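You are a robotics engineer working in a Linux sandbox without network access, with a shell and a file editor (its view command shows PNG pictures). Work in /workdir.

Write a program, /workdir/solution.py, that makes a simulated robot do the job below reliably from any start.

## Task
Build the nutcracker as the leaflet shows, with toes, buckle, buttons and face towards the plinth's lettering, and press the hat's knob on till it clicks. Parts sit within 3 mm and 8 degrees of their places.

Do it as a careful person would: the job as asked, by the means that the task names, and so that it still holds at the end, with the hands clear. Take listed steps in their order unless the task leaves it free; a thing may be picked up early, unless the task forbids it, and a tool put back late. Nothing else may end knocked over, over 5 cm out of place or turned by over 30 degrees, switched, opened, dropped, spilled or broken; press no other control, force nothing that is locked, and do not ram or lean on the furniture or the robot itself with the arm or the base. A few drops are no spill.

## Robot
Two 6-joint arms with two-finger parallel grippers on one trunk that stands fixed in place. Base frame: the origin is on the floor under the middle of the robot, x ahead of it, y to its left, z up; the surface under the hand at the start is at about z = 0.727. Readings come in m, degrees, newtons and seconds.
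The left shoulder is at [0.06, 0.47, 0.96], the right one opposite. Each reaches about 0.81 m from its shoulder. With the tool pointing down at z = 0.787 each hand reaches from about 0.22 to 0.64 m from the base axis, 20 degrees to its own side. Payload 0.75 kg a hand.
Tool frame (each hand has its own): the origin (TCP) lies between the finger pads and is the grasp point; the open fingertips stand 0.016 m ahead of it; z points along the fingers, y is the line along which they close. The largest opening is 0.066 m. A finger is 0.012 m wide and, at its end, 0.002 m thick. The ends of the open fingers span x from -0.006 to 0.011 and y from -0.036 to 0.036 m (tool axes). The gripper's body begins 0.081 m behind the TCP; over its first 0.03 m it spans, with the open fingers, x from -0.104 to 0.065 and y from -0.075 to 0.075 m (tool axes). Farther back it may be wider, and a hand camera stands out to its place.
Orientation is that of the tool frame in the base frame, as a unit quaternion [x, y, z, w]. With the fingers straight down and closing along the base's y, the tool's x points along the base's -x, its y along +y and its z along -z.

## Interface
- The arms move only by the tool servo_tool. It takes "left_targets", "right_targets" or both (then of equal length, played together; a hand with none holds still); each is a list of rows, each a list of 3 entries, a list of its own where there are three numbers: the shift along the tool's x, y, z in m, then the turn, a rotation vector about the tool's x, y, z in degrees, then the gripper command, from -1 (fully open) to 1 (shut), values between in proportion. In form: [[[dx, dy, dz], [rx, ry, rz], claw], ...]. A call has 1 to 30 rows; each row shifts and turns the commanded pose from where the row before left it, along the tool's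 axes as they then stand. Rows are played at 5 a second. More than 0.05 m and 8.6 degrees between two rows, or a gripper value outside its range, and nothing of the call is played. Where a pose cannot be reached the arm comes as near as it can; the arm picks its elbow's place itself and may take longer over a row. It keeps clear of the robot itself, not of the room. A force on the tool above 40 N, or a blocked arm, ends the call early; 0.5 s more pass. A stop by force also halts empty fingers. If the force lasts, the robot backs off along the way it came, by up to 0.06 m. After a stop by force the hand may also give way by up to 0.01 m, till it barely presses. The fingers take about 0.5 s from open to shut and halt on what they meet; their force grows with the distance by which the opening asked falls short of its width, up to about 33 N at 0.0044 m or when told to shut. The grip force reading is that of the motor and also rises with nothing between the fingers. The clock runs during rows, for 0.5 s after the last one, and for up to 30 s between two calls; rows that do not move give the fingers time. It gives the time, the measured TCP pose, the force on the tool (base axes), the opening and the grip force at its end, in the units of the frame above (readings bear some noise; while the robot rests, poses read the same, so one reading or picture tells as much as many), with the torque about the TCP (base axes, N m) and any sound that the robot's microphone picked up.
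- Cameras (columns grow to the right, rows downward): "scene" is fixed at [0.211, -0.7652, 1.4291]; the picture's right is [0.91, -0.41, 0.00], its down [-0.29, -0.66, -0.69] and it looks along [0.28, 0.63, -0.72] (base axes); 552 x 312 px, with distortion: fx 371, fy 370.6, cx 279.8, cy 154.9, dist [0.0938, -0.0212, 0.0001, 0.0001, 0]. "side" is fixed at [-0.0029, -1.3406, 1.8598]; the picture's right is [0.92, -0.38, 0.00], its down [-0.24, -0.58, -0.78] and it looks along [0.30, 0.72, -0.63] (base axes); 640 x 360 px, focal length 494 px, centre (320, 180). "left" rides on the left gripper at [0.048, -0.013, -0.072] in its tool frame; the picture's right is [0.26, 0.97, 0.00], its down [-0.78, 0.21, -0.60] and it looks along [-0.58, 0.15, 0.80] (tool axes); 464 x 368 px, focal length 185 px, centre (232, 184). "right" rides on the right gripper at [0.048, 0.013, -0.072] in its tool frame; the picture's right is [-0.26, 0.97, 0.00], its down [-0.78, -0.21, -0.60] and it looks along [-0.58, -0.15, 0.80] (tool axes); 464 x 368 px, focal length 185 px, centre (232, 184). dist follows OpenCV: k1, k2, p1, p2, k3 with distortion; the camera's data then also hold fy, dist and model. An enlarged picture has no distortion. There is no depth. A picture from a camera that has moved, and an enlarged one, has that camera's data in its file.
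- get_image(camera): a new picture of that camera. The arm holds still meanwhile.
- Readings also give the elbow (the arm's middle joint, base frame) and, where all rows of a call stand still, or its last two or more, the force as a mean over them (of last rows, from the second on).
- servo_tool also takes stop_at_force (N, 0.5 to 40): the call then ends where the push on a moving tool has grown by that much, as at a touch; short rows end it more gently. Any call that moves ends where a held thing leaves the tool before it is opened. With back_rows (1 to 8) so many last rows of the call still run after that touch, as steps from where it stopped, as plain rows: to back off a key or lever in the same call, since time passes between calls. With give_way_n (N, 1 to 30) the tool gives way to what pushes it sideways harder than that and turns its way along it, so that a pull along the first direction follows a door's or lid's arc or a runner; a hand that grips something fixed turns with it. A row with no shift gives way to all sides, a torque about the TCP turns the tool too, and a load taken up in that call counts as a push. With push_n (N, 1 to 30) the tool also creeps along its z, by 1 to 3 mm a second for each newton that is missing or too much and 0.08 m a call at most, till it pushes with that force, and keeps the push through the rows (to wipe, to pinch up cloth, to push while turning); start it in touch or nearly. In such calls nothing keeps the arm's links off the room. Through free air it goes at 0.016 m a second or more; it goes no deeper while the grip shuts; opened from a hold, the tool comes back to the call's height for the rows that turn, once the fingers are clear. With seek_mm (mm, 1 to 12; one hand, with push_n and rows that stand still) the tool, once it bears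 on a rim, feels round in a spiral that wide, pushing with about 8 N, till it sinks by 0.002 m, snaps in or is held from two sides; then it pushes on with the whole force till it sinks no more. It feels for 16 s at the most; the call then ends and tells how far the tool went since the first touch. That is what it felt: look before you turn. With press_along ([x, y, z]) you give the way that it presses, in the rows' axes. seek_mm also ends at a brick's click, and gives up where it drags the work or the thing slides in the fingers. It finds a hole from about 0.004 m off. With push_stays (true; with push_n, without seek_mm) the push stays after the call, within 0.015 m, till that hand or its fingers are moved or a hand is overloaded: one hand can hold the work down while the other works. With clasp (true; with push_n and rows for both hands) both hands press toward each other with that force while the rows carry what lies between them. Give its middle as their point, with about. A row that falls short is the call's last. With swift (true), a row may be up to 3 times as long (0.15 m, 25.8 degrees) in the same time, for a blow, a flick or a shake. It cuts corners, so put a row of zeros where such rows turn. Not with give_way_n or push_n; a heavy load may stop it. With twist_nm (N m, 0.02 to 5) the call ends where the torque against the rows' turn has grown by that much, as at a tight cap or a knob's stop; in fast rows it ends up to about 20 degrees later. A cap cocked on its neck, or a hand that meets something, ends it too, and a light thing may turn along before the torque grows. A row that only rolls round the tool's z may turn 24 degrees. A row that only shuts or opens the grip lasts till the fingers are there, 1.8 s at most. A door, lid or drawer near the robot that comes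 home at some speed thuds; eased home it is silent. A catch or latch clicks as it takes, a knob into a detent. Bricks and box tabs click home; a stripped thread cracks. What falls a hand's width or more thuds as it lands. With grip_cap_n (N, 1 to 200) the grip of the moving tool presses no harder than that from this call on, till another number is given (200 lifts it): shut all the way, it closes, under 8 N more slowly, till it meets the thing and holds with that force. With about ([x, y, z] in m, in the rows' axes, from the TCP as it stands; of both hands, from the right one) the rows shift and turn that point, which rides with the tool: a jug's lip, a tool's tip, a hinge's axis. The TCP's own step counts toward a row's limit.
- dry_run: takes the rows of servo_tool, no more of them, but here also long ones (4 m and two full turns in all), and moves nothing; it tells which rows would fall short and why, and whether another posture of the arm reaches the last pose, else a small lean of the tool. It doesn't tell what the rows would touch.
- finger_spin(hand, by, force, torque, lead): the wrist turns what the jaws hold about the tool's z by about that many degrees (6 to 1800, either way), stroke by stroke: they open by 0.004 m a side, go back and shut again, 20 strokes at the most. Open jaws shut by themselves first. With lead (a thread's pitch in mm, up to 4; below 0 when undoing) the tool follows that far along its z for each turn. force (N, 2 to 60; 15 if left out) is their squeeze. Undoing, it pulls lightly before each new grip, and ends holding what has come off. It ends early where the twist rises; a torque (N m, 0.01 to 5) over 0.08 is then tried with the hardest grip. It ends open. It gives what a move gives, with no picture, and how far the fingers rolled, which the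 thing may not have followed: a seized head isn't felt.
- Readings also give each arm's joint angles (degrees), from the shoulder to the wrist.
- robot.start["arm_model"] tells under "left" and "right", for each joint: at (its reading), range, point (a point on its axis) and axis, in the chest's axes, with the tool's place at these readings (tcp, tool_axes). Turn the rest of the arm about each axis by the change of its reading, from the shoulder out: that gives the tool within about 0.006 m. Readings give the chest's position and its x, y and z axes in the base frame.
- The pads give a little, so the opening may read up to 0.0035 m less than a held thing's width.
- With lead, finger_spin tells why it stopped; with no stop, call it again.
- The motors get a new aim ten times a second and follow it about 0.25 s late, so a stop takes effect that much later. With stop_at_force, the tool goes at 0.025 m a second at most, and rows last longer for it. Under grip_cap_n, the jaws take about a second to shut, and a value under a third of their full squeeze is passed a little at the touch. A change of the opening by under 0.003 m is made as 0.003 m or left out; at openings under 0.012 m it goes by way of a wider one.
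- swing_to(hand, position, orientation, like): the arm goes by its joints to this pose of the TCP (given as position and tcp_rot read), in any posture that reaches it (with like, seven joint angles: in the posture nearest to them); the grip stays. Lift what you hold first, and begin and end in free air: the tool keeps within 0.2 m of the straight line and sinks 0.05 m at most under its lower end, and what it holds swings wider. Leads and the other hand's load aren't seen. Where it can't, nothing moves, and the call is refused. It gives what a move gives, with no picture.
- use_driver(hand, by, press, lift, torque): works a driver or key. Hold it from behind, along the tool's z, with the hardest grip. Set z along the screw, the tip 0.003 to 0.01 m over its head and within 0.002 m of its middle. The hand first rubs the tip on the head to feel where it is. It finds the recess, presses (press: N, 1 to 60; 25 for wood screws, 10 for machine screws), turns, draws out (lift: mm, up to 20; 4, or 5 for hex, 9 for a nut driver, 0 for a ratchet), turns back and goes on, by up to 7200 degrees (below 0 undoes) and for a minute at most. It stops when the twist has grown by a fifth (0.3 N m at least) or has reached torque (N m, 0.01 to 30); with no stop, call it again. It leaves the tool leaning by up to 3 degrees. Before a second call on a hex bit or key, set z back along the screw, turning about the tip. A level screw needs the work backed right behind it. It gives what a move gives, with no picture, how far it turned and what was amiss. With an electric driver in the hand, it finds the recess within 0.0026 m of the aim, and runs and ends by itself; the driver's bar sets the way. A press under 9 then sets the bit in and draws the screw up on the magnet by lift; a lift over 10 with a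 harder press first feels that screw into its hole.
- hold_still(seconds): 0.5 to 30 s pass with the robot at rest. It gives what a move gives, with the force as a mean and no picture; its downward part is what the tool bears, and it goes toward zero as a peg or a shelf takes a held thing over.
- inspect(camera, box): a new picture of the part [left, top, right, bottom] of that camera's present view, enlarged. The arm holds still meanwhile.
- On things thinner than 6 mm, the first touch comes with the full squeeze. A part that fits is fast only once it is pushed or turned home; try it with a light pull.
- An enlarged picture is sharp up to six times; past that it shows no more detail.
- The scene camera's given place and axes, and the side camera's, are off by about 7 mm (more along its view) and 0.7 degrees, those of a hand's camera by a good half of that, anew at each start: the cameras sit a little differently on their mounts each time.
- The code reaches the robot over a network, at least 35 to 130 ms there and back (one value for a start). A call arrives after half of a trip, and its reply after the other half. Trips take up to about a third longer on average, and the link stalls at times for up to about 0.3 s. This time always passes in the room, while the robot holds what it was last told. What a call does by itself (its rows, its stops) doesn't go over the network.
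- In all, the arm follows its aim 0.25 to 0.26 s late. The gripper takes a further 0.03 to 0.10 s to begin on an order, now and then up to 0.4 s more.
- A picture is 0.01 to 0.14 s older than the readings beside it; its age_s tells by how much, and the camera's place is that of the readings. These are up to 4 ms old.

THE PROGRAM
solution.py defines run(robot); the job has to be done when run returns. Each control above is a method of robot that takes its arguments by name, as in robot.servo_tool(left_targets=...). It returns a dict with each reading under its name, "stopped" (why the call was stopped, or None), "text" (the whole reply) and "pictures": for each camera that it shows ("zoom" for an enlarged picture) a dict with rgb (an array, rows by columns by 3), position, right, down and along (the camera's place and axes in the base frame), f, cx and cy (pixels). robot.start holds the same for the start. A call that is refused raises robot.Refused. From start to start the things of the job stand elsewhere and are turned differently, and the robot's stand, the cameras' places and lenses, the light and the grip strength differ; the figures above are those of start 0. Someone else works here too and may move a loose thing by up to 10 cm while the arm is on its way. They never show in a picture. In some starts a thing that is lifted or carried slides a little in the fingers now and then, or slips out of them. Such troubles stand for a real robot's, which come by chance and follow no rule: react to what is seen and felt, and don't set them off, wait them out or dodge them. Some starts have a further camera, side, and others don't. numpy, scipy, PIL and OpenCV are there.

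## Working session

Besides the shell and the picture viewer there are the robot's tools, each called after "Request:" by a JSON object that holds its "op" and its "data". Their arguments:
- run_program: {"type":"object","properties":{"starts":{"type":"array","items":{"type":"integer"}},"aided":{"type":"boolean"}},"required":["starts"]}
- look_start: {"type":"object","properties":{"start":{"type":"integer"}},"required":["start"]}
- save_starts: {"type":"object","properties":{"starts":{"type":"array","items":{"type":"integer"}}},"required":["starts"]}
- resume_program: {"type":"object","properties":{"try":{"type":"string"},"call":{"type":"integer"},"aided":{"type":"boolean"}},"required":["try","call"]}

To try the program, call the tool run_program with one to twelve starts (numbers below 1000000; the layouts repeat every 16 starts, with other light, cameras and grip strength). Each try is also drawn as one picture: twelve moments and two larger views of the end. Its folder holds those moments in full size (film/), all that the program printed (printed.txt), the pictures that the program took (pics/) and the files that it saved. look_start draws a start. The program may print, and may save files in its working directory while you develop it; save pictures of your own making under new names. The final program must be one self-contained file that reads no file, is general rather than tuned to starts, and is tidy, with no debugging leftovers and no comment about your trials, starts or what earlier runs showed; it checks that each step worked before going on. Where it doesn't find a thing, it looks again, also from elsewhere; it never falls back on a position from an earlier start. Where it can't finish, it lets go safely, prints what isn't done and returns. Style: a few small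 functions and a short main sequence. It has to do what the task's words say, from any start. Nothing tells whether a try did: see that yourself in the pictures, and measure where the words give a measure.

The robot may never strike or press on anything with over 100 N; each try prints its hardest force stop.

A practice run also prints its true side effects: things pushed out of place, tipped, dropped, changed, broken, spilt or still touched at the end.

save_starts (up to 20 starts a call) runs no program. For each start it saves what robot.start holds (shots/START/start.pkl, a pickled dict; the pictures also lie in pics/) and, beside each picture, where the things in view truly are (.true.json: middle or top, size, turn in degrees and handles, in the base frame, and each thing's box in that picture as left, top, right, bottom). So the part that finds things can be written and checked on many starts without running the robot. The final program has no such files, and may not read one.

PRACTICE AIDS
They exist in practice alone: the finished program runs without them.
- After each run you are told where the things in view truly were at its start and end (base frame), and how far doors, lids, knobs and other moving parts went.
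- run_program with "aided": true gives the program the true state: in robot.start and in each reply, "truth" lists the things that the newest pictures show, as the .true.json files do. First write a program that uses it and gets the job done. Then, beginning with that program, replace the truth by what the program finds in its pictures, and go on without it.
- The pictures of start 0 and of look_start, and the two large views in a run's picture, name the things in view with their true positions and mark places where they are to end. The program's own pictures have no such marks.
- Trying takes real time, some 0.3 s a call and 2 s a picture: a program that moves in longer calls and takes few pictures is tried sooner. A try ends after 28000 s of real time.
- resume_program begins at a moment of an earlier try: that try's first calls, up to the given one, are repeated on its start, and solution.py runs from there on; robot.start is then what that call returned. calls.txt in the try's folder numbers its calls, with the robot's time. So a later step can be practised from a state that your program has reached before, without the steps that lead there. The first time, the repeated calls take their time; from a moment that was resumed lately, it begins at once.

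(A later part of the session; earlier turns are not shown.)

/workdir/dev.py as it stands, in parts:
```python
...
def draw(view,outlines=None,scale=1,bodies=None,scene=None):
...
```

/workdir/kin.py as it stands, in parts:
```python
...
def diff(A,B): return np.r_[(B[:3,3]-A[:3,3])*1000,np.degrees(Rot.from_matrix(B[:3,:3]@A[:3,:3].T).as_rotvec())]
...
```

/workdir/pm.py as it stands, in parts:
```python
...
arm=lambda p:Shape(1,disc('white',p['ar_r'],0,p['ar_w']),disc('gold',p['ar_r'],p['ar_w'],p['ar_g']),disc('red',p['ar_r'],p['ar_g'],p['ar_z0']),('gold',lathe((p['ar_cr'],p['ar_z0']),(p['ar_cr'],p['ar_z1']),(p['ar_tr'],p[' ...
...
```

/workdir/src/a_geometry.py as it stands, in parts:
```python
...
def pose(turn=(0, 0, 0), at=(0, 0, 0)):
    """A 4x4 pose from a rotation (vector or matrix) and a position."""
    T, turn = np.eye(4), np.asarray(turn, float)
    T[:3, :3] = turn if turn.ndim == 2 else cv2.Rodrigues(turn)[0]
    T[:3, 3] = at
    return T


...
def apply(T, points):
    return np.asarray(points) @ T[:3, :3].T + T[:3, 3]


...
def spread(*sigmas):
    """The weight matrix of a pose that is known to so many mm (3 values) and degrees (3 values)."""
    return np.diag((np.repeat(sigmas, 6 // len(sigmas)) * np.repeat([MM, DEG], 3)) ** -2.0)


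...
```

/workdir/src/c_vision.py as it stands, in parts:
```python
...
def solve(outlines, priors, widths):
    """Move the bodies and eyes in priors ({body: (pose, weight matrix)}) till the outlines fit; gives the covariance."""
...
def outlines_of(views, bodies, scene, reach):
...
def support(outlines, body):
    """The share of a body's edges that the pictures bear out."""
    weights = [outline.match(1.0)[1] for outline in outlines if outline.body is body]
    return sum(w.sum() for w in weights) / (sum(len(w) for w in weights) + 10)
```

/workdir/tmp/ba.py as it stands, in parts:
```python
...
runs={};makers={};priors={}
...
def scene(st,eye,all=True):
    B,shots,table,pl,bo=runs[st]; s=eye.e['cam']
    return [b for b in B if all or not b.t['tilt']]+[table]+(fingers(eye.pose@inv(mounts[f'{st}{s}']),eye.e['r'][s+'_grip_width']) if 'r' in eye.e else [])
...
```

```bash
cd /workdir && cat pm.py && cat gather.py && cat tmp/ba.py
```

```text
from dev import *
P=dict(pl_dx=13,pl_dy=10,pl_r=3,pl_c=1,pl_h=125,pl_rx=57,pl_ry=-25,pl_rr=17,pl_t=25,
 bo_r=11.5,bo_cr=12.5,bo_cz=35,bo_h=42,bo_hr=3.4,bo_tr=9,bo_ty=-17.5,bo_th=14,
 le_r=11.25,le_h=40,le_c=0.8,le_hr=3.4,
 sk_a=28.7,sk_b=19.7,sk_h=25,sk_z0=15,sk_z1=22,sk_bw=6,sk_by=22,sk_b0=14,sk_b1=23,sk_tx=10,sk_ty=6,sk_th=35,
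 ch_a=27,ch_b=19,ch_h=47,ch_t=55,ch_x=52,ch_y=12,ch_c=6,ch_hx=40,ch_hr=7.5,ch_rr=8.7,ch_pr=5,ch_ph=67,
 ar_r=7,ar_cr=11,ar_z0=63,ar_z1=73,ar_h=78,ar_tr=7,ar_w=8,ar_g=12,
 he_r=21,he_h=42,he_pr=5,he_ph=52,he_nz=22,he_ny=27,he_f0=3,he_f1=39,he_hr=5.4,
 ha_r=22,ha_br=24,ha_bz=3,ha_h=40,ha_tr=20,ha_g0=6,ha_g1=11,ha_pr=3,ha_ph=49,ha_c=2,
 dr_r=16,dr_z0=4,dr_z1=31,dr_z2=35,dr_h=36,dr_tr=15.5,
 kn_r0=7,kn_z1=3,kn_r1=7.8,kn_z2=11,kn_r2=8,kn_z3=17,kn_r3=6,kn_r4=1,kn_h=23,kn_hr=3)
if os.path.exists('P.pkl'): P.update(pickle.load(open('P.pkl','rb')))
def peg(r,z0,z1,c=1,at=(0,0)): return ('wood',lathe((r,z0),(r,z1-c),(r-c,z1),at=at))
def disc(paint,r,z0,z1,**k): return (paint,lathe((r,z0),(r,z1),**k))
M=dict(
plinth=lambda p:Shape(2,('green',block((-85,85),(-60,60),(0,p['pl_t']))),*[peg(p['pl_r'],p['pl_t'],p['pl_h'],p['pl_c'],(s*p['pl_dx'],p['pl_dy'])) for s in (1,-1)],disc('wood',p['pl_rr'],20,p['pl_t']+.02,at=(p['pl_rx'],p['pl_ry']))),
board=lambda p:Shape(5,('grey',block((-330,330),(-150,150),(0,12)))),
boot=lambda p:Shape(1,disc('black',p['bo_r'],0,p['bo_cz']+1),disc('gold',p['bo_cr'],p['bo_cz'],p['bo_h']),disc('hole',p['bo_hr'],-.02,p['bo_h']+.02),
   ('black',sum((lathe((p['bo_tr']-1,0),(p['bo_tr'],2),(p['bo_tr'],p['bo_th']-3),(p['bo_tr']-1,p['bo_th']-1),(p['bo_tr']-3,p['bo_th']),at=(0,y)) for y in (0,p['bo_ty'])),[]))),
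leg=lambda p:Shape(1,('white',lathe((p['le_r']-p['le_c'],0),(p['le_r'],p['le_c']),(p['le_r'],p['le_h']-p['le_c']),(p['le_r']-p['le_c'],p['le_h']))),disc('hole',p['le_hr'],-.02,p['le_h']+.02)),
skirt=lambda p:Shape(1,disc('red',p['sk_a'],0,p['sk_h'],oval=p['sk_b']/p['sk_a']),disc('black',p['sk_a']+.3,p['sk_z0'],p['sk_z1'],oval=(p['sk_b']+.3)/(p['sk_a']+.3)),
   ('gold',block((-p['sk_bw'],p['sk_bw']),(-p['sk_by'],-15),(p['sk_b0'],p['sk_b1']))),('wood',block((-p['sk_tx'],p['sk_tx']),(-p['sk_ty'],p['sk_ty']),(p['sk_h'],p['sk_th'])))),
chest=lambda p:Shape(1,disc('red',p['ch_a'],0,p['ch_h'],oval=p['ch_b']/p['ch_a']),
   ('red',block((-p['ch_x'],p['ch_x']),(p['ch_c']-p['ch_y'],p['ch_y']-p['ch_c']),(p['ch_h'],p['ch_t']))+block((p['ch_c']-p['ch_x'],p['ch_x']-p['ch_c']),(-p['ch_y'],p['ch_y']),(p['ch_h'],p['ch_t']))),
   *[disc('wood',p['ch_rr'],p['ch_h']+1,p['ch_t']+.02,at=(s*p['ch_hx'],0)) for s in (1,-1)],*[disc('none',p['ch_hr'],p['ch_h']-.02,p['ch_t']+.04,at=(s*p['ch_hx'],0)) for s in (1,-1)],peg(p['ch_pr'],p['ch_t'],p['ch_ph'])),
arm=lambda p:Shape(1,disc('white',p['ar_r'],0,p['ar_w']),disc('gold',p['ar_r'],p['ar_w'],p['ar_g']),disc('red',p['ar_r'],p['ar_g'],p['ar_z0']),('gold',lathe((p['ar_cr'],p['ar_z0']),(p['ar_cr'],p['ar_z1']),(p['ar_tr'],p['ar_h'])))),
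head=lambda p:Shape(1,disc('white',p['he_r'],0,p['he_h']),disc('wood',p['he_r']-.1,-.02,p['he_h']+.02),peg(p['he_pr'],p['he_h'],p['he_ph']),disc('hole',p['he_hr'],-.04,5),
   ('skin',[(x,y,z) for x,y,z in lathe((p['he_r']+.1,p['he_f0']),(p['he_r']+.1,p['he_f1'])) if y<-11]),('skin',[(x,-z,y+p['he_nz']) for x,y,z in lathe((3,20),(1.7,p['he_ny']))])),
hat=lambda p:Shape(1,('black',lathe((p['ha_r'],1),(p['ha_r'],p['ha_h']-p['ha_c']),(p['ha_tr'],p['ha_h']))),disc('black',p['ha_br'],0,p['ha_bz']),disc('gold',p['ha_r']+.2,p['ha_g0'],p['ha_g1']),disc('wood',p['ha_tr'],30,p['ha_h']+.02),peg(p['ha_pr'],p['ha_h'],p['ha_ph'])),
drum=lambda p:Shape(1,disc('gold',p['dr_r'],0,p['dr_z0']),disc('blue',p['dr_r']-.3,2,33),disc('gold',p['dr_r'],p['dr_z1'],p['dr_z2']),disc('white',p['dr_tr'],33,p['dr_h'])),
knob=lambda p:Shape(0.8,('gold',lathe((p['kn_r0'],0),(p['kn_r1'],3),(p['kn_r2'],p['kn_z2']),(p['kn_r3'],17),(p['kn_r4'],p['kn_h']))),disc('hole',p['kn_hr'],-.02,5)))
def finger(s):
    f=lambda pts:[(x,s*y,z) for x,y,z in pts]
    return Shape(1.5,('black',f(block((1,11),(0,1.5),(16,))+block((-18.8,21.5),(5.6,26),(-38,)))),('black',f([(x,(16-z)/54*5.6+d,z) for x,z in ((4.7,-1.6),(-8.4,-37.5),(11.6,-37.5)) for d in (-0.02,1)])))
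def root(s): return Shape(9,('black',[(20+12*np.cos(a),s*y,-51.5+12*np.sin(a)) for a in np.arange(12)*np.pi/6 for y in (5,27)]+block((-18,23),(s*4,s*25),(-37,))+block((-27,),(s*5,s*27),(-55,-75))))
FS=[(finger(1),1),(finger(-1),-1),(root(1),1),(root(-1),-1)]
def fingers(T,w): return [Body(S,T@pose(at=s*Y*w/2)) for S,s in FS]
import sys,time,pickle; sys.path.insert(0,'/workdir')
from kin import *
LO=np.radians([-170,-100,10,-170,12,-170]);HI=np.radians([170,68,170,170,122,170])
def run(robot):
    rng=np.random.default_rng(int(robot.start['left_position'][0]*1e4))
    st=robot.start; Q={};X={};claw={'left':-1,'right':-1}
    for s in ('left','right'):
        Q[s]=np.radians(np.array(st['arm_model'][s]['at'])[[0,1,3,4,5,6]]); X[s]=inv(fk(s,Q[s]))@campose(st['pictures'][s])
    log=[]
    def go(s,q):
        n=int(np.ceil(np.abs(q-Q[s]).max()/0.07+1e-6))
        while True:
            Ts=[fk(s,Q[s]+(q-Q[s])*i/n) for i in range(n+1)]
            R=[rows(a,b,claw[s],0.045,8) for a,b in zip(Ts,Ts[1:])]
            if all(len(r)==1 for r in R): break
            n+=2
        R=[r[0] for r in R]+[[[0,0,0],[0,0,0],claw[s]]]*3
        for i in range(0,len(R),30): r=robot.servo_tool(**{s+'_targets':R[i:i+30]})
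        Q[s]=q
        if r['stopped'] or np.abs(jq(r,s)-q).max()>0.1: print('ODD',r['stopped'],np.degrees(q),np.degrees(jq(r,s)))
        return r
    def zoom(cam,p,P,size):
        c=inv(campose(p))@np.r_[P,1]; x=c[:2]/c[2]; h,w=p['rgb'].shape[:2]
        if 'dist' in p: x=x*(1+p['dist'][0]*(x@x)+p['dist'][1]*(x@x)**2)
        u=x*p['f']+[p['cx'],p['cy']]; hh=min(h/2,max(h/12,size/2/c[2]*p['f']*np.sqrt(1+x@x))); e=np.array([hh*w/h,hh]); u=np.clip(u,e,[w,h]-e)
        return robot.inspect(camera=cam,box=np.r_[u-e,u+e].round(2).tolist())['pictures']['zoom']
    def safe(s,q):
        for t in np.linspace(0,1,12):
            T=fk(s,Q[s]+(q-Q[s])*t)
            P=np.array([[0,0,.016,1]]+[[x,y,-.081,1] for x in (-.11,.065) for y in (-.075,.075)]+[[0,0,-.24,1]])@T.T
            if P[:,2].min()<0.90 or (P[:,0]-0.7*(P[:,2]-0.73)).max()>0.55: return False
        return True
    def view(s,P,d0,d1):
        for k in range(5000):
            z=rng.normal(size=3); z[2]=-abs(z[2]); z/=np.linalg.norm(z)
            if z[2]>-0.4: continue
            y=np.cross(z,rng.normal(size=3)+[-1.5,0,-1.5]); y/=np.linalg.norm(y); R=np.c_[np.cross(y,z),y,z]
            d=rng.uniform(d0,d1+k/20000)
            T=pose(R,P-R@(X[s][:3,3]+d*np.array([-0.28,0,0.96])))
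            q=ik(s,T)
            if q is not None and (q>LO).all() and (q<HI).all() and abs(q[3])<1.7 and safe(s,q): return q
    truth=st['truth']; pl=[t for t in truth if 'plinth' in t['name']][0]
    park=np.radians([-10,-30,100,0,100,0])
    for s in Q: go(s,park)
    for cam in ('scene','side'):
        p=st['pictures'][cam]
        log.append(dict(cam=cam,tag='all',pics=[zoom(cam,p,pl['centre'],2)]+[zoom(cam,p,t['centre'],0.2 if t is pl else 0.1) for t in truth if 'size' in t and t['size'][0]<0.2]))
    for s in Q:
        for i in range(22):
            claw[s]=[-1,-1,0,1,-0.5,0.5][i%6]
            r=go(s,view(s,np.array(pl['centre'])-[0,0,.03],0.22,0.38))
            p=robot.get_image(camera=s)['pictures'][s]
            log.append(dict(cam=s,tag='plinth',qc=Q[s],r=r,pics=[p,zoom(s,p,np.array(pl['centre'])-[0,0,.03],0.22)]))
        claw[s]=-1
        for t in truth:
            if 'size' in t and t['size'][0]<0.11 and (t['centre'][1]>pl['centre'][1])==(s=='left'):
                for i in range(3):
                    q=view(s,np.array(t['centre']),0.2,0.25)
                    if q is None: continue
                    r=go(s,q); p=robot.get_image(camera=s)['pictures'][s]
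                    log.append(dict(cam=s,tag=t['name'],thing=t,qc=Q[s],r=r,pics=[p,zoom(s,p,t['centre'],0.1)]))
        go(s,park)
    pickle.dump(dict(log=log,truth=truth,X=X),open('log.pkl','wb'))
from pm import *
mounts=pickle.load(open('tmp/mounts.pkl','rb'))
S={k:f(P) for k,f in M.items()}
runs={};makers={};priors={}
old=pickle.load(open('tmp/ba.pkl','rb')) if os.path.exists('tmp/ba.pkl') else None
for st in (0,9,14):
    D=pickle.load(open(f'runs/008_start{st}/log.pkl','rb')); B=[]
    for t in D['truth']:
        n=t['name'].split()[-1]
        if n not in M: continue
        T=tpose(t)@pose(at=-S[n].middle*[1,1,0]); b=Body(S[n],T,n); b.t=t; B.append(b); makers[b]=M[n]
    pl=[b for b in B if b.name=='plinth'][0]; bo=[b for b in B if b.name=='board'][0]
    table=Body(Shape(1000,('table',block((150,1000),(-1500,1000),(-10,0)))),pose(at=Z*bo.pose[2,3]))
    shots=[]
    for e in D['log']:
        eye=Body(None,kin.campose(e['pics'][0])); eye.read=eye.pose.copy(); eye.e=e; eye.views=[View(p,eye) for p in e['pics']]; shots.append(eye)
    runs[st]=(B,shots,table,pl,bo)
def scene(st,eye,all=True):
    B,shots,table,pl,bo=runs[st]; s=eye.e['cam']
    return [b for b in B if all or not b.t['tilt']]+[table]+(fingers(eye.pose@inv(mounts[f'{st}{s}']),eye.e['r'][s+'_grip_width']) if 'r' in eye.e else [])
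for st,(B,shots,table,pl,bo) in runs.items():
    if old:
        for b,T in zip(B+shots,old[st]): b.pose=T
        continue
    up=[b for b in B if not b.t['tilt']]
    for eye in shots:
        eye.pose[:3,3]-=sweep(eye.views[:1],up,scene(st,eye,0),grid(36*MM,3*MM,eye.pose[:3,:2].T),3*MM)
        for v,r in ((eye.views[:1],8),(eye.views,1.5)):
            O,C=fit(v,up,scene(st,eye,0),{eye:(eye.read,spread(10,3))},r*MM)
    for b in B:
        if b.t['tilt']:
            V=[(e.views[1],scene(st,e)) for e in shots if e.e.get('thing')==b.t]; best=[]
            for a in np.arange(0,360,20):
              for r in (np.arange(0,360,30) if b.name=='head' else [0]):
                b.pose=pose(Z*a*DEG,b.t['centre'])@pose(X*90*DEG)@pose(Z*r*DEG)@pose(at=-b.shape.middle); T=b.pose
                for reach in (3*MM,1*MM):
                    O=sum((outlines_of([v],[b],sc,reach) for v,sc in V),[]); solve(O,{b:(T,spread(3,10))},reach*np.geomspace(1,.3,5))
                best.append((support(O,b),b.pose))
            k,b.pose=max(best,key=lambda x:x[0]); print(st,b.name,k)
if __name__=='__main__':
  for reach in map(float,sys.argv[1:]):
    O=[];priors={}
    for st,(B,shots,table,pl,bo) in runs.items():
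        for b in B:
            T=b.pose.copy()
            if b.t['tilt']: priors[b]=(T,spread(3,5)); continue
            T[:3,:3]=pose(Z*np.arctan2(T[1,0],T[0,0]))[:3,:3]; T[2,3]=bo.t['foot_top_z'][0]+(0 if b.name in('board','arm') else 0.012)
            priors[b]=(T,spread(*((0.003,0.003,0.001,0.001,0.001,0.003) if b is pl else (3,3,0.001,0.001,0.001,3))))
        for eye in shots:
            priors[eye]=(eye.read,spread(10,3)); O+=outlines_of(eye.views[1:],B,scene(st,eye),reach*MM)+outlines_of(eye.views[:1],[pl,bo],scene(st,eye),reach*MM)
    sg=psolve(O,priors,reach*MM*np.geomspace(1,.3,5),makers,P,psig=0.5)
    print(reach,{n:round(np.mean([support(O,b) for b in makers if b.name==n]).item(),2) for n in M})
  print(' '.join(f'{k}={v:.2f}' for k,v in P.items()))
  pickle.dump(P,open('P.pkl','wb')); pickle.dump({st:[b.pose for b in r[0]+r[1]] for st,r in runs.items()},open('tmp/ba.pkl','wb'))
```

View /workdir/start0/pics/000_scene.png

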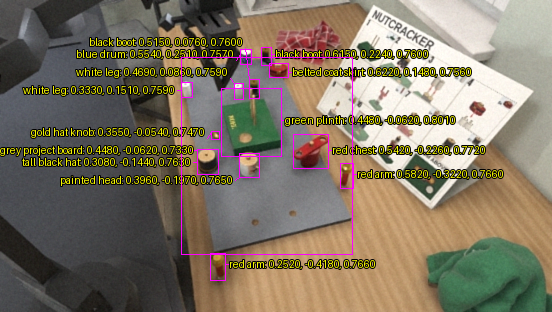

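```bash
cd /workdir && cat tmp/fing.py tmp/mont.py && cat solution.py && cat > tmp/t3.py <<'E'
import sys; sys.path.insert(0,'/workdir/tmp'); sys.argv=sys.argv[:1]
from ba import *
ims=[]
for st in (0,):
    B,shots,table,pl,bo=runs[st]; seen=set()
    for eye in shots:
        t=eye.e.get('thing')
        if t and t['name'].split()[-1] not in seen:
            seen.add(t['name'].split()[-1]); ims.append(draw(eye.views[1],bodies=B,scene=scene(st,eye)))
print(len(ims))
while len(ims)%3: ims.append(ims[0]*0)
cv2.imwrite('tmp/a.png',np.vstack([np.hstack(ims[i:i+3]) for i in range(0,len(ims),3)])[...,::-1])
E
./py tmp/t3.py
```

```text
from dev import *
P=dict(tx0=0.8,tx1=11,ti=0,to=1.5,ax=-18.5,bx=22,bi=4.9,bo=24.7,hx=3.5,hz=-1,ha=-11,hb=14)
def finger(p,s):
    f=lambda pts:[(x,s*y,z) for x,y,z in pts]
    return Shape(1.5,('black',f(block((p['tx0'],p['tx1']),(p['ti'],p['to']),(16,))+block((p['ax'],p['bx']),(p['bi'],p['bo']),(-38,)))),('black',f([(x,p['ti']+(16-z)/54*(p['bi']-p['ti'])+d,z) for x,z in ((p['hx'],p['hz']),(p['ha'],-37.5),(p['hb'],-37.5)) for d in (-0.02,1)])))
def root(s): return Shape(9,('black',[(20+12*np.cos(a),s*y,-51.5+12*np.sin(a)) for a in np.arange(12)*np.pi/6 for y in (5,27)]+block((-18,23),(s*4,s*25),(-37,))+block((-27,),(s*5,s*27),(-55,-75))))
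RA,RB=root(1),root(-1)
fa=lambda p:finger(p,1); fb=lambda p:finger(p,-1)
SA,SB=fa(P),fb(P)
items=[];priors={};makers={}
sky=Body(Shape(1000,('grey',block((-3000,3000),(-3000,3000),(300,310)))),pose())
for st in (0,9,14):
    D=pickle.load(open(f'runs/008_start{st}/log.pkl','rb'))
    for s in ('left','right'):
        eye=Body(None,D['X'][s].copy(),f'{st}{s}'); priors[eye]=(eye.pose.copy(),spread(3,0.03)); sh=[]
        for e in [e for e in D['log'] if e['cam']==s and e['tag']=='plinth']:
            w=e['r'][s+'_grip_width']
            B=[Body(SA,pose(at=Y*w/2)),Body(SB,pose(at=-Y*w/2))]; makers[B[0]]=fa; makers[B[1]]=fb
            items.append(([View(p,eye) for p in e['pics']],B,B+[sky,Body(RA,B[0].pose),Body(RB,B[1].pose)]))
            if w>0.06: sh.append(sweep(items[-1][0][:1],B,items[-1][2],grid(9*MM,1.5*MM),1*MM))
        print(np.array(sh).T*1000)
        eye.pose[:3,3]-=np.median(sh,0)
for reach,free in ((2,[]),(2,None),(1,None),(1,None),(0.5,None),(0.5,None),(0.3,None)):
    O=sum((outlines_of(v,B,S,reach*MM) for v,B,S in items),[])
    sg=psolve(O,priors,reach*MM*np.geomspace(1,.3,5),makers,P,free=free if free is not None else [k for k in P if k!='tx1'])
print({k:(round(float(v),2),round(float(sg.get(k,0)),2)) for k,v in P.items()})
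for b,(T,_) in priors.items(): print(b.name,offset(T,b.pose)/np.repeat([MM,DEG],3))
pickle.dump({b.name:b.pose for b in priors},open('tmp/mounts.pkl','wb'))
mont([draw(v[0],scale=2,bodies=B,scene=S)[220:560,200:760] for v,B,S in items[::22]],'tmp/a.png',3,1)
import sys
from PIL import Image, ImageDraw
def mont(files,out,cols=3,scale=1.0,label=True):
    ims=[Image.open(f).convert('RGB') if isinstance(f,str) else Image.fromarray(f) for f in files]
    ims=[i.resize((int(i.width*scale),int(i.height*scale)),Image.LANCZOS) for i in ims]
    w=max(i.width for i in ims);h=max(i.height for i in ims)
    W=Image.new('RGB',(w*cols,h*((len(ims)+cols-1)//cols)))
    for j,i in enumerate(ims):
        W.paste(i,((j%cols)*w,(j//cols)*h))
        if label and isinstance(files[j],str): ImageDraw.Draw(W).text(((j%cols)*w+3,(j//cols)*h+3),files[j].split('/')[-1][:-4],fill=(255,255,0))
    W.save(out)
if __name__=='__main__':
    mont(sys.argv[4:],sys.argv[1],int(sys.argv[2]),float(sys.argv[3]))
import sys,time,pickle; sys.path.insert(0,'/workdir')
from kin import *
LO=np.radians([-170,-100,10,-170,12,-170]);HI=np.radians([170,68,170,170,122,170])
def run(robot):
    rng=np.random.default_rng(int(robot.start['left_position'][0]*1e4))
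    st=robot.start; Q={};X={};claw={'left':-1,'right':-1}
    for s in ('left','right'):
        Q[s]=np.radians(np.array(st['arm_model'][s]['at'])[[0,1,3,4,5,6]]); X[s]=inv(fk(s,Q[s]))@campose(st['pictures'][s])
    log=[]
    def go(s,q):
        n=int(np.ceil(np.abs(q-Q[s]).max()/0.07+1e-6))
        while True:
            Ts=[fk(s,Q[s]+(q-Q[s])*i/n) for i in range(n+1)]
            R=[rows(a,b,claw[s],0.045,8) for a,b in zip(Ts,Ts[1:])]
            if all(len(r)==1 for r in R): break
            n+=2
        R=[r[0] for r in R]+[[[0,0,0],[0,0,0],claw[s]]]*3
        for i in range(0,len(R),30): r=robot.servo_tool(**{s+'_targets':R[i:i+30]})
        Q[s]=q
        if r['stopped'] or np.abs(jq(r,s)-q).max()>0.1: print('ODD',r['stopped'],np.degrees(q),np.degrees(jq(r,s)))
        return r
    def zoom(cam,p,P,size):
        c=inv(campose(p))@np.r_[P,1]; x=c[:2]/c[2]; h,w=p['rgb'].shape[:2]
        if 'dist' in p: x=x*(1+p['dist'][0]*(x@x)+p['dist'][1]*(x@x)**2)
        u=x*p['f']+[p['cx'],p['cy']]; hh=min(h/2,max(h/12,size/2/c[2]*p['f']*np.sqrt(1+x@x))); e=np.array([hh*w/h,hh]); u=np.clip(u,e,[w,h]-e)
        return robot.inspect(camera=cam,box=np.r_[u-e,u+e].round(2).tolist())['pictures']['zoom']
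    def safe(s,q):
        for t in np.linspace(0,1,12):
            T=fk(s,Q[s]+(q-Q[s])*t)
            P=np.array([[0,0,.016,1]]+[[x,y,-.081,1] for x in (-.11,.065) for y in (-.075,.075)]+[[0,0,-.24,1]])@T.T
            if P[:,2].min()<0.90 or (P[:,0]-0.7*(P[:,2]-0.73)).max()>0.55: return False
        return True
    def view(s,P,d0,d1):
        for k in range(5000):
            z=rng.normal(size=3); z[2]=-abs(z[2]); z/=np.linalg.norm(z)
            if z[2]>-0.4: continue
            y=np.cross(z,rng.normal(size=3)+[-1.5,0,-1.5]); y/=np.linalg.norm(y); R=np.c_[np.cross(y,z),y,z]
            d=rng.uniform(d0,d1+k/20000)
            T=pose(R,P-R@(X[s][:3,3]+d*np.array([-0.28,0,0.96])))
            q=ik(s,T)
            if q is not None and (q>LO).all() and (q<HI).all() and abs(q[3])<1.7 and safe(s,q): return q

    go('right',np.radians([-40,10,90,0,80,0]))
    p=st['pictures']['scene']; E=np.array(p['position']); s='left'
    P=np.array([0.42,-0.05,1.02]); v=(P-E)/np.linalg.norm(P-E)
    for ax,sg in ((0,1),(0,-1),(1,1),(1,-1)):
        best=None
        for a in np.linspace(0,6.28,120):
            u=np.cross(v,[0,0,1.]);u/=np.linalg.norm(u); z=rot(v*a)@u
            R=np.c_[sg*v,np.cross(z,sg*v),z] if ax==0 else np.c_[np.cross(sg*v,z),sg*v,z]
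            T=pose(R,P+0.04*z); q=ik(s,T)
            if q is not None and (q>LO).all() and (q<HI).all() and (best is None or z[2]<best[0]): best=(z[2],q)
        if best is None: continue
        r=go(s,best[1]); T=rd(r,s)
        log.append(dict(ax=(ax,sg),r=r,pics=[zoom('scene',p,T[:3,3]-T[:3,2]*d,k) for d,k in ((0.035,0.13),(0.1,0.28),(0.2,0.7))]))
    pickle.dump(dict(log=log,X=X),open('log.pkl','wb'))
9
```

View /workdir/tmp/a.png

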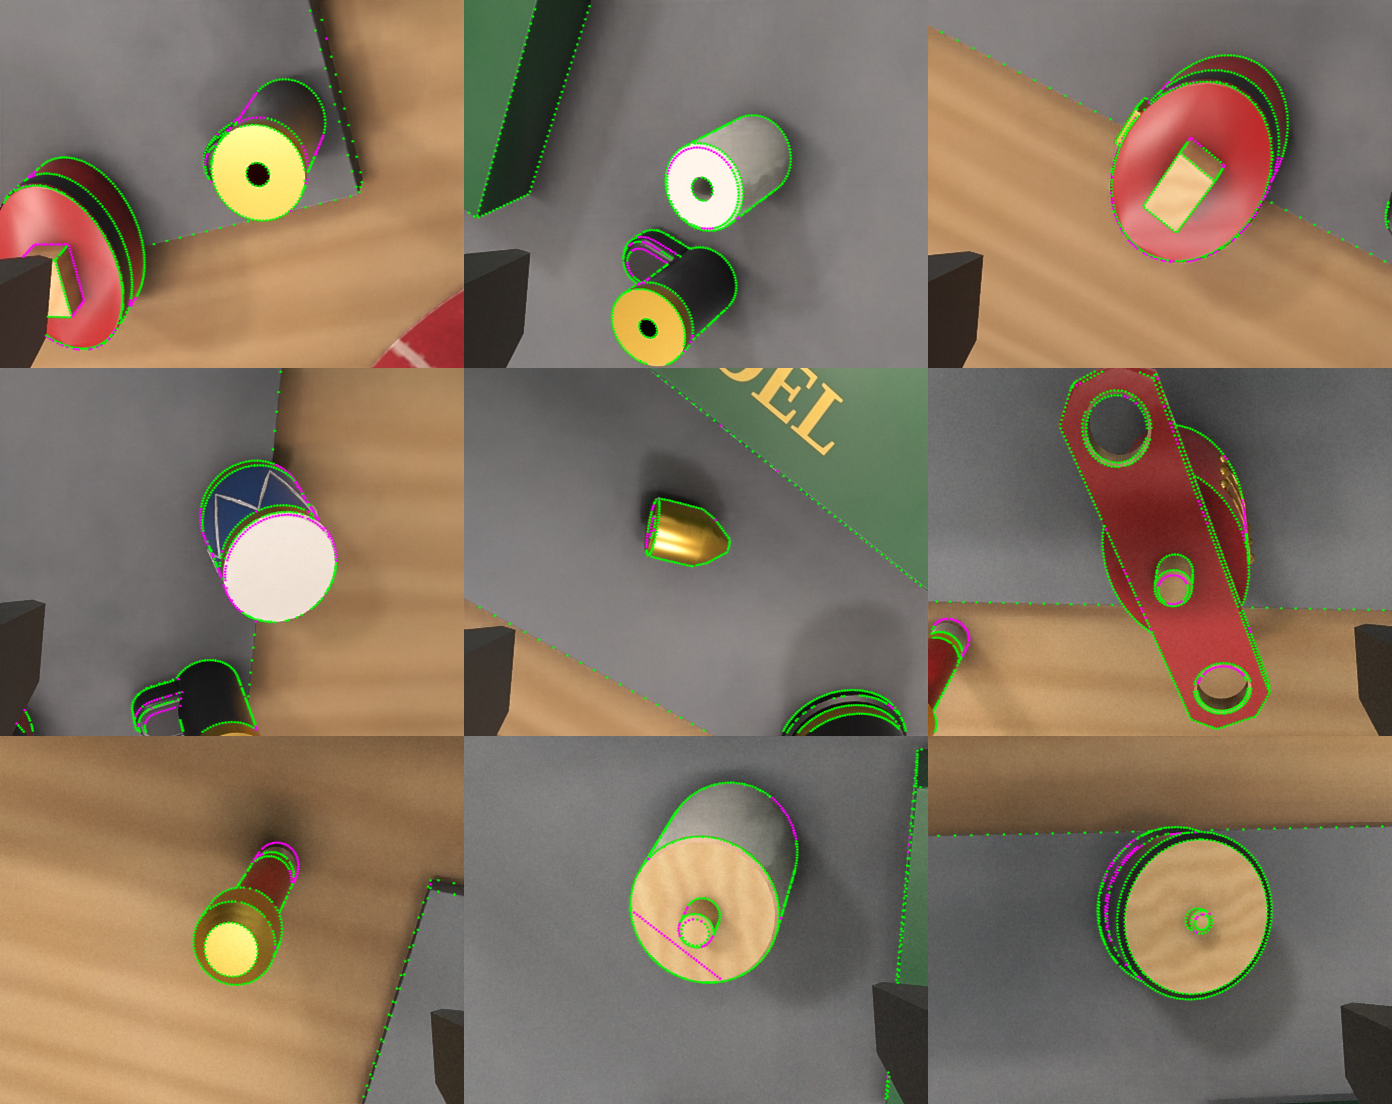

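```bash
cd /workdir && cat > tmp/t4.py <<'E'
import sys; sys.path.insert(0,'/workdir/tmp'); sys.argv=sys.argv[:1]
from ba import *
from scipy.optimize import least_squares
data={}
for st,(B,shots,table,pl,bo) in runs.items():
    for eye in shots:
        e=eye.e
        if 'r' not in e: continue
        s=e['cam']
        O=outlines_of(eye.views[1:],B,scene(st,eye),0.5*MM)+outlines_of(eye.views[:1],[pl,bo],scene(st,eye),0.5*MM)
        C=solve(O,{eye:(eye.read,spread(10,3))},[0.3*MM])
        T=kin.rd(e['r'],s)
        data.setdefault((st,s),[]).append(dict(true=eye.pose,read=eye.read,C=C,q=kin.ik(s,T),qj=kin.jq(e['r'],s),qc=e['qc'],sup=support(O,pl),tag=e['tag'],T=T,f=e['r'][s+'_wrist_force']))
pickle.dump(data,open('tmp/arm.pkl','wb'))
for k,L in data.items():
    print(k,len(L))
    if k[0]==0:
      for d in L[:12]: print(np.degrees(d['q']).round(0),kin.diff(d['read'],d['true']),round(d['sup'],2),np.sqrt(np.diag(d['C']))[:3]*1000)
E
./py tmp/t4.py
```

```text
(0, 'left') 43
[ 72.   3. 116. -42.  33.  85.] [-5.41 -6.27  3.12 -3.15  1.48  1.48] 0.79 [0.09 0.1  0.13]
[ 59.  58.  22. -12.  91.  -4.] [-5.72 -5.44 -1.52 -2.47  0.19  2.53] 0.84 [0.11 0.09 0.09]
[55. 52. 36. -3. 83. 35.] [-2.27 -6.76  0.39 -2.41 -0.2   2.88] 0.8 [0.14 0.1  0.1 ]
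[55. 24. 85. -0. 46. 52.] [-0.96 -6.3   3.25 -2.62  0.38  2.85] 0.88 [0.1  0.08 0.1 ]
[52. 48. 34.  4. 88. 33.] [-1.9  -6.4   1.24 -2.13  0.03  3.05] 0.79 [0.16 0.11 0.1 ]
[ 64.  35.  58. -12.  73.  80.] [-0.31 -6.29  2.41 -2.72 -0.2   2.62] 0.9 [0.15 0.13 0.15]
[61. 27. 72. -8. 63. 58.] [-1.29 -6.64  2.29 -2.73  0.12  2.66] 0.9 [0.13 0.11 0.11]
[33. 46. 46. 36. 85. 34.] [ 1.33 -5.14  2.73 -0.72  0.69  3.69] 0.82 [0.12 0.1  0.11]
[37. 20. 85. 28. 60. -8.] [-2.42 -5.35  2.32 -1.56  0.78  3.32] 0.79 [0.15 0.11 0.18]
[50. 12. 91.  6. 54.  6.] [-4.25 -5.84  1.65 -2.41  0.69  2.82] 0.85 [0.12 0.1  0.15]
[ 74.  32.  61. -27.  79.  52.] [-4.   -7.   -0.82 -3.19  0.2   1.82] 0.88 [0.12 0.17 0.16]
[60. 32. 58. -3. 74. 93.] [ 1.34 -4.24  3.13 -2.32 -0.24  2.97] 0.86 [0.18 0.14 0.14]
(0, 'right') 37
[ 86.  18. 101. -47.  68. 110.] [-6.93 -1.08  2.28 -1.57 -1.64  2.41] 0.81 [0.06 0.09 0.13]
[ 75.  19.  92. -37.  71.  61.] [-4.27 -1.61  4.83 -1.75 -1.36  2.2 ] 0.87 [0.08 0.12 0.14]
[ 24.  17.  97.  32.  58. -48.] [ 0.76 -6.23  2.99 -1.65 -0.93  2.81] 0.88 [0.1  0.08 0.14]
[ 58.  30.  60. -10.  83. 115.] [-6.64  3.14  3.86 -1.52 -1.49  2.03] 0.85 [0.19 0.19 0.14]
[ 62. -14. 130. -29.  36.  56.] [-3.73 -5.22  2.64 -1.91 -1.77  2.51] 0.87 [0.1  0.11 0.16]
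[ 26.  -2. 113.  30.  54.  -9.] [-3.37 -6.47  1.91 -1.76 -1.07  2.65] 0.84 [0.12 0.08 0.13]
[ 52.  -3. 123. -20.  30.  15.] [-1.94 -5.29  4.69 -2.14 -1.41  2.62] 0.85 [0.1  0.08 0.14]
[ 42.   7. 107.  14.  42.  60.] [-7.32 -2.34  2.02 -1.71 -1.51  2.65] 0.83 [0.12 0.1  0.1 ]
[ 56.  15.  86. -11.  68.  55.] [-4.5  -2.48  3.91 -1.72 -1.36  2.3 ] 0.88 [0.16 0.12 0.14]
[ 76.  14. 103. -41.  62.  75.] [-4.62 -1.71  4.05 -1.77 -1.46  2.39] 0.87 [0.07 0.11 0.14]
[ 64.  15. 101. -31.  51.  79.] [-5.54 -2.49  3.35 -1.84 -1.42  2.57] 0.87 [0.08 0.1  0.12]
[41. 23. 71.  9. 80. 33.] [-2.86 -3.11  4.48 -1.55 -1.07  2.2 ] 0.75 [0.17 0.11 0.1 ]
(9, 'left') 40
(9, 'right') 40
(14, 'left') 37
(14, 'right') 43
```

```bash
cd /workdir && cat > tmp/t5.py <<'E'
from dev import *
from scipy.optimize import least_squares
data=pickle.load(open('tmp/arm.pkl','rb')); mounts=pickle.load(open('tmp/mounts.pkl','rb'))
Rx,Ry,Rz=kin.Rx,kin.Ry,kin.Rz
def chain(side,q,extra=None):
    s=1 if side=='left' else -1
    F=[]; T=pose(at=[0.06,0.47*s,0.96])
    for i,(off,ax,a) in enumerate((((0,0,0),-s*Z,q[0]),((0,0,0),Y,q[1]),((0.05955,0,.3),Y,q[2]-np.pi/2),((.3,0,0),-s*X,q[3]),((0,0,0),Y,q[4]),((0,0,0),-s*X,q[5]))):
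        T=T@pose(ax*a,off); F.append((T,T[:3,:3]@ax))
    return F,T@pose(Y*np.pi/2,[0.1997,0,0])
def torque(side,q):
    F,T=chain(side,q)
    m=[(1,0.79,apply(F[1][0],[0.02,0,0.2])),(2,0.32,apply(F[2][0],[0.1,0,0])),(3,0.41,apply(F[3][0],[-0.05,0,0])),(4,0.115,apply(F[4][0],[0.046,0,0.01])),(5,0.6,apply(T,[-0.015,0,-0.09]))]
    return np.array([sum(np.cross(p-F[j][0][:3,3],-Z*9.81*k)@F[j][1] for i,k,p in m if i>=j) for j in range(6)])
def model(side,d,x,X0,use):
    dq=x[:6]*DEG+x[18:24]*DEG*d['tau']/[1,5,2.5,.5,.6,.1]+x[24:30]*DEG*np.tanh((d['qc']-d['q'])/(0.1*DEG))+x[30:36]*0.01*(d['q']-[1,.4,1.4,0,1.2,1])+x[36:42]*DEG*np.tanh(d['tau']/[1,.2,.2,.02,.02,.005])
    T=chain(side,d['q']+dq)[1]
    s=1 if side=='left' else -1
    Bm=pose(x[15:18]*DEG,x[12:15]*MM+[0.06,0.47*s,0.96])@pose(at=-np.array([0.06,0.47*s,0.96]))
    return Bm@T@pose(x[9:12]*DEG,x[6:9]*MM)@X0
G=dict(off=range(0,6),mount=range(6,12),base=range(12,18),sag=range(18,24),dir=range(24,30),gain=range(30,36),lash=range(36,42))
if __name__=='__main__':
 for (st,s),L in data.items():
    L=[d for d in L if d['sup']>0.5 and np.sqrt(np.diag(d['C'])[:3]).max()<0.4e-3]
    for d in L: d['tau']=torque(s,d['q'])
    print(st,s,len(L))
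    for use in (['off'],['off','mount'],['off','mount','base'],['off','mount','sag'],['off','mount','dir'],['off','mount','gain'],['off','mount','lash'],list(G)):
        I=sum((list(G[u]) for u in use),[])
        def res(y,raw=False):
            x=np.zeros(42);x[I]=y
            r=np.array([kin.diff(model(s,d,x,mounts[f'{st}{s}'],use),d['true']) for d in L])
            return r if raw else np.r_[(r*[1,1,1,4,4,4]).ravel(),y*0.05]
        f=least_squares(res,np.zeros(len(I)),loss='soft_l1',max_nfev=8)
        print('  ',use,np.sqrt((res(f.x,1)**2).mean(0)),f.x if len(use)<3 else '')
E
./py tmp/t5.py
```

```text
0 left 35
   ['off'] [1.08 1.14 1.01 0.11 0.09 0.08] [ 0.01 -0.43  0.59  0.38 -1.52  3.04]
   ['off', 'mount'] [0.87 1.09 0.92 0.1  0.1  0.09] [ 0.06 -0.41  0.64  0.4  -1.47  1.54 -0.87  0.1  -0.55  0.07 -0.17 -1.53]
   ['off', 'mount', 'base'] [0.39 0.44 0.51 0.07 0.06 0.07] 
   ['off', 'mount', 'sag'] [0.82 1.1  0.63 0.12 0.11 0.07] 
   ['off', 'mount', 'dir'] [0.89 1.04 0.91 0.1  0.09 0.09] 
   ['off', 'mount', 'gain'] [0.58 0.7  0.58 0.12 0.09 0.15] 
   ['off', 'mount', 'lash'] [0.84 1.06 0.91 0.11 0.1  0.07] 
   ['off', 'mount', 'base', 'sag', 'dir', 'gain', 'lash'] [0.97 0.96 0.72 0.11 0.13 0.1 ] Traceback (most recent call last):
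  File "/workdir/tmp/t5.py", line 25, in <module>
    for d in L: d['tau']=torque(s,d['q'])
                         ~~~~~~^^^^^^^^^^
  File "/workdir/tmp/t5.py", line 12, in torque
    F,T=chain(side,q)
        ~~~~~^^^^^^^^
  File "/workdir/tmp/t5.py", line 8, in chain
    for i,(off,ax,a) in enumerate((((0,0,0),-s*Z,q[0]),((0,0,0),Y,q[1]),((0.05955,0,.3),Y,q[2]-np.pi/2),((.3,0,0),-s*X,q[3]),((0,0,0),Y,q[4]),((0,0,0),-s*X,q[5]))):
                                                 ~^^^
TypeError: 'NoneType' object is not subscriptable
```

```bash
cd /workdir && python3 - <<'E'
s=open('tmp/t5.py').read()
s=s.replace("if d['sup']>0.5 and","if d['q'] is not None and d['sup']>0.5 and")
s=s.replace("(['off'],['off','mount'],['off','mount','base'],['off','mount','sag'],['off','mount','dir'],['off','mount','gain'],['off','mount','lash'],list(G))","(['off'],['off','base'],['off','mount','base'],*[['off','mount','base',k] for k in ('sag','dir','gain','lash')],list(G))")
s=s.replace("f=least_squares(res,np.zeros(len(I)),loss='soft_l1',max_nfev=8)","f=least_squares(res,np.zeros(len(I)),method='lm',max_nfev=200)")
open('tmp/t5.py','w').write(s)
E
./py tmp/t5.py
```

```text
0 left 35
   ['off'] [1.05 1.14 1.03 0.11 0.1  0.08] [ 0.01 -0.45  0.61  0.38 -1.51  3.05]
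   ['off', 'base'] [0.91 0.93 0.7  0.07 0.06 0.07] [-0.03  0.41  0.02  0.33 -1.46  3.02 -2.29  1.33  1.18 -0.31 -0.21  0.03]
   ['off', 'mount', 'base'] [0.3  0.23 0.39 0.06 0.05 0.07] 
   ['off', 'mount', 'base', 'sag'] [0.27 0.25 0.34 0.05 0.05 0.06] 
   ['off', 'mount', 'base', 'dir'] [0.29 0.23 0.38 0.06 0.05 0.06] 
   ['off', 'mount', 'base', 'gain'] [0.23 0.24 0.35 0.05 0.05 0.07] 
   ['off', 'mount', 'base', 'lash'] [0.28 0.24 0.36 0.06 0.05 0.07] 
   ['off', 'mount', 'base', 'sag', 'dir', 'gain', 'lash'] [0.23 0.24 0.31 0.05 0.05 0.06] 
0 right 31
   ['off'] [1.1  1.64 0.81 0.2  0.11 0.13] [ 0.52  0.63 -0.88 -1.89  0.67 -1.56]
   ['off', 'base'] [0.61 0.95 0.57 0.07 0.08 0.07] [ 0.26  0.19  0.05 -1.74  0.26 -1.58  2.84  2.22  1.58 -0.14 -0.15  0.27]
   ['off', 'mount', 'base'] [0.36 0.25 0.27 0.05 0.08 0.06] 
   ['off', 'mount', 'base', 'sag'] [0.34 0.25 0.26 0.06 0.07 0.05] 
   ['off', 'mount', 'base', 'dir'] [0.36 0.23 0.26 0.05 0.08 0.06] 
   ['off', 'mount', 'base', 'gain'] [0.27 0.24 0.21 0.06 0.08 0.06] 
   ['off', 'mount', 'base', 'lash'] [0.36 0.25 0.26 0.06 0.08 0.06] 
   ['off', 'mount', 'base', 'sag', 'dir', 'gain', 'lash'] [0.27 0.23 0.22 0.06 0.07 0.06] 
9 left 38
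   ['off'] [1.1  1.37 0.96 0.22 0.2  0.16] [ 0.63 -0.1   0.18 -1.09 -1.18 -0.12]
   ['off', 'base'] [0.86 1.2  0.79 0.09 0.12 0.08] [ 0.08  0.25  0.18 -0.88 -1.44 -0.55 -3.21 -1.39  2.12  0.06 -0.28 -0.11]
   ['off', 'mount', 'base'] [0.41 0.35 0.45 0.08 0.09 0.07] 
   ['off', 'mount', 'base', 'sag'] [0.38 0.34 0.43 0.07 0.09 0.06] 
   ['off', 'mount', 'base', 'dir'] [0.4  0.33 0.44 0.08 0.09 0.07] 
   ['off', 'mount', 'base', 'gain'] [0.33 0.31 0.39 0.07 0.09 0.06] 
   ['off', 'mount', 'base', 'lash'] [0.4  0.35 0.45 0.07 0.09 0.07] 
   ['off', 'mount', 'base', 'sag', 'dir', 'gain', 'lash'] [0.32 0.31 0.36 0.07 0.09 0.06] 
9 right 33
   ['off'] [1.8  1.95 0.98 0.25 0.3  0.2 ] [-1.7   0.09 -0.71  3.66  1.61 -3.43]
   ['off', 'base'] [0.82 1.04 0.63 0.09 0.11 0.09] [-0.42  0.26 -0.53  3.47  1.28 -2.63  5.26 -5.04  1.66  0.21  0.08 -0.41]
   ['off', 'mount', 'base'] [0.31 0.28 0.26 0.06 0.07 0.06] 
   ['off', 'mount', 'base', 'sag'] [0.32 0.28 0.26 0.06 0.07 0.06] 
   ['off', 'mount', 'base', 'dir'] [0.29 0.27 0.26 0.06 0.07 0.06] 
   ['off', 'mount', 'base', 'gain'] [0.27 0.24 0.27 0.06 0.07 0.06] 
   ['off', 'mount', 'base', 'lash'] [0.31 0.27 0.26 0.06 0.07 0.06] 
   ['off', 'mount', 'base', 'sag', 'dir', 'gain', 'lash'] [0.26 0.24 0.25 0.05 0.07 0.06] 
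14 left 25
   ['off'] [2.13 3.53 0.81 0.57 0.46 0.24] [ 1.84  0.05  0.25 -4.3  -1.59 -0.6 ]
   ['off', 'base'] [1.17 2.47 0.92 0.43 0.26 0.1 ] [ 0.39  0.4  -0.25 -4.28 -1.44 -1.6  -7.23 -5.8  -0.55  0.06 -0.19 -0.38]
   ['off', 'mount', 'base'] [0.99 2.3  0.6  0.43 0.24 0.12] 
   ['off', 'mount', 'base', 'sag'] [1.   2.3  0.55 0.41 0.23 0.12] 
   ['off', 'mount', 'base', 'dir'] [1.   2.28 0.57 0.43 0.23 0.11] 
   ['off', 'mount', 'base', 'gain'] [0.95 2.29 0.49 0.42 0.23 0.11] 
   ['off', 'mount', 'base', 'lash'] [0.99 2.29 0.59 0.42 0.23 0.12] 
   ['off', 'mount', 'base', 'sag', 'dir', 'gain', 'lash'] [0.96 2.29 0.51 0.41 0.21 0.13] 
14 right 35
   ['off'] [0.97 1.79 0.73 0.14 0.15 0.16] [ 0.71  0.62 -0.88 -2.77  0.51 -0.74]
   ['off', 'base'] [0.9  1.28 0.63 0.06 0.11 0.08] [ 0.56  0.19 -0.12 -2.78  0.26 -0.35  4.67 -0.    0.45 -0.06 -0.04  0.55]
   ['off', 'mount', 'base'] [0.34 0.38 0.39 0.06 0.1  0.08] 
   ['off', 'mount', 'base', 'sag'] [0.36 0.36 0.37 0.06 0.09 0.08] 
   ['off', 'mount', 'base', 'dir'] [0.34 0.39 0.38 0.05 0.1  0.08] 
   ['off', 'mount', 'base', 'gain'] [0.33 0.34 0.38 0.05 0.1  0.08] 
   ['off', 'mount', 'base', 'lash'] [0.34 0.37 0.39 0.06 0.1  0.08] 
   ['off', 'mount', 'base', 'sag', 'dir', 'gain', 'lash'] [0.34 0.34 0.38 0.06 0.08 0.07] 
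```

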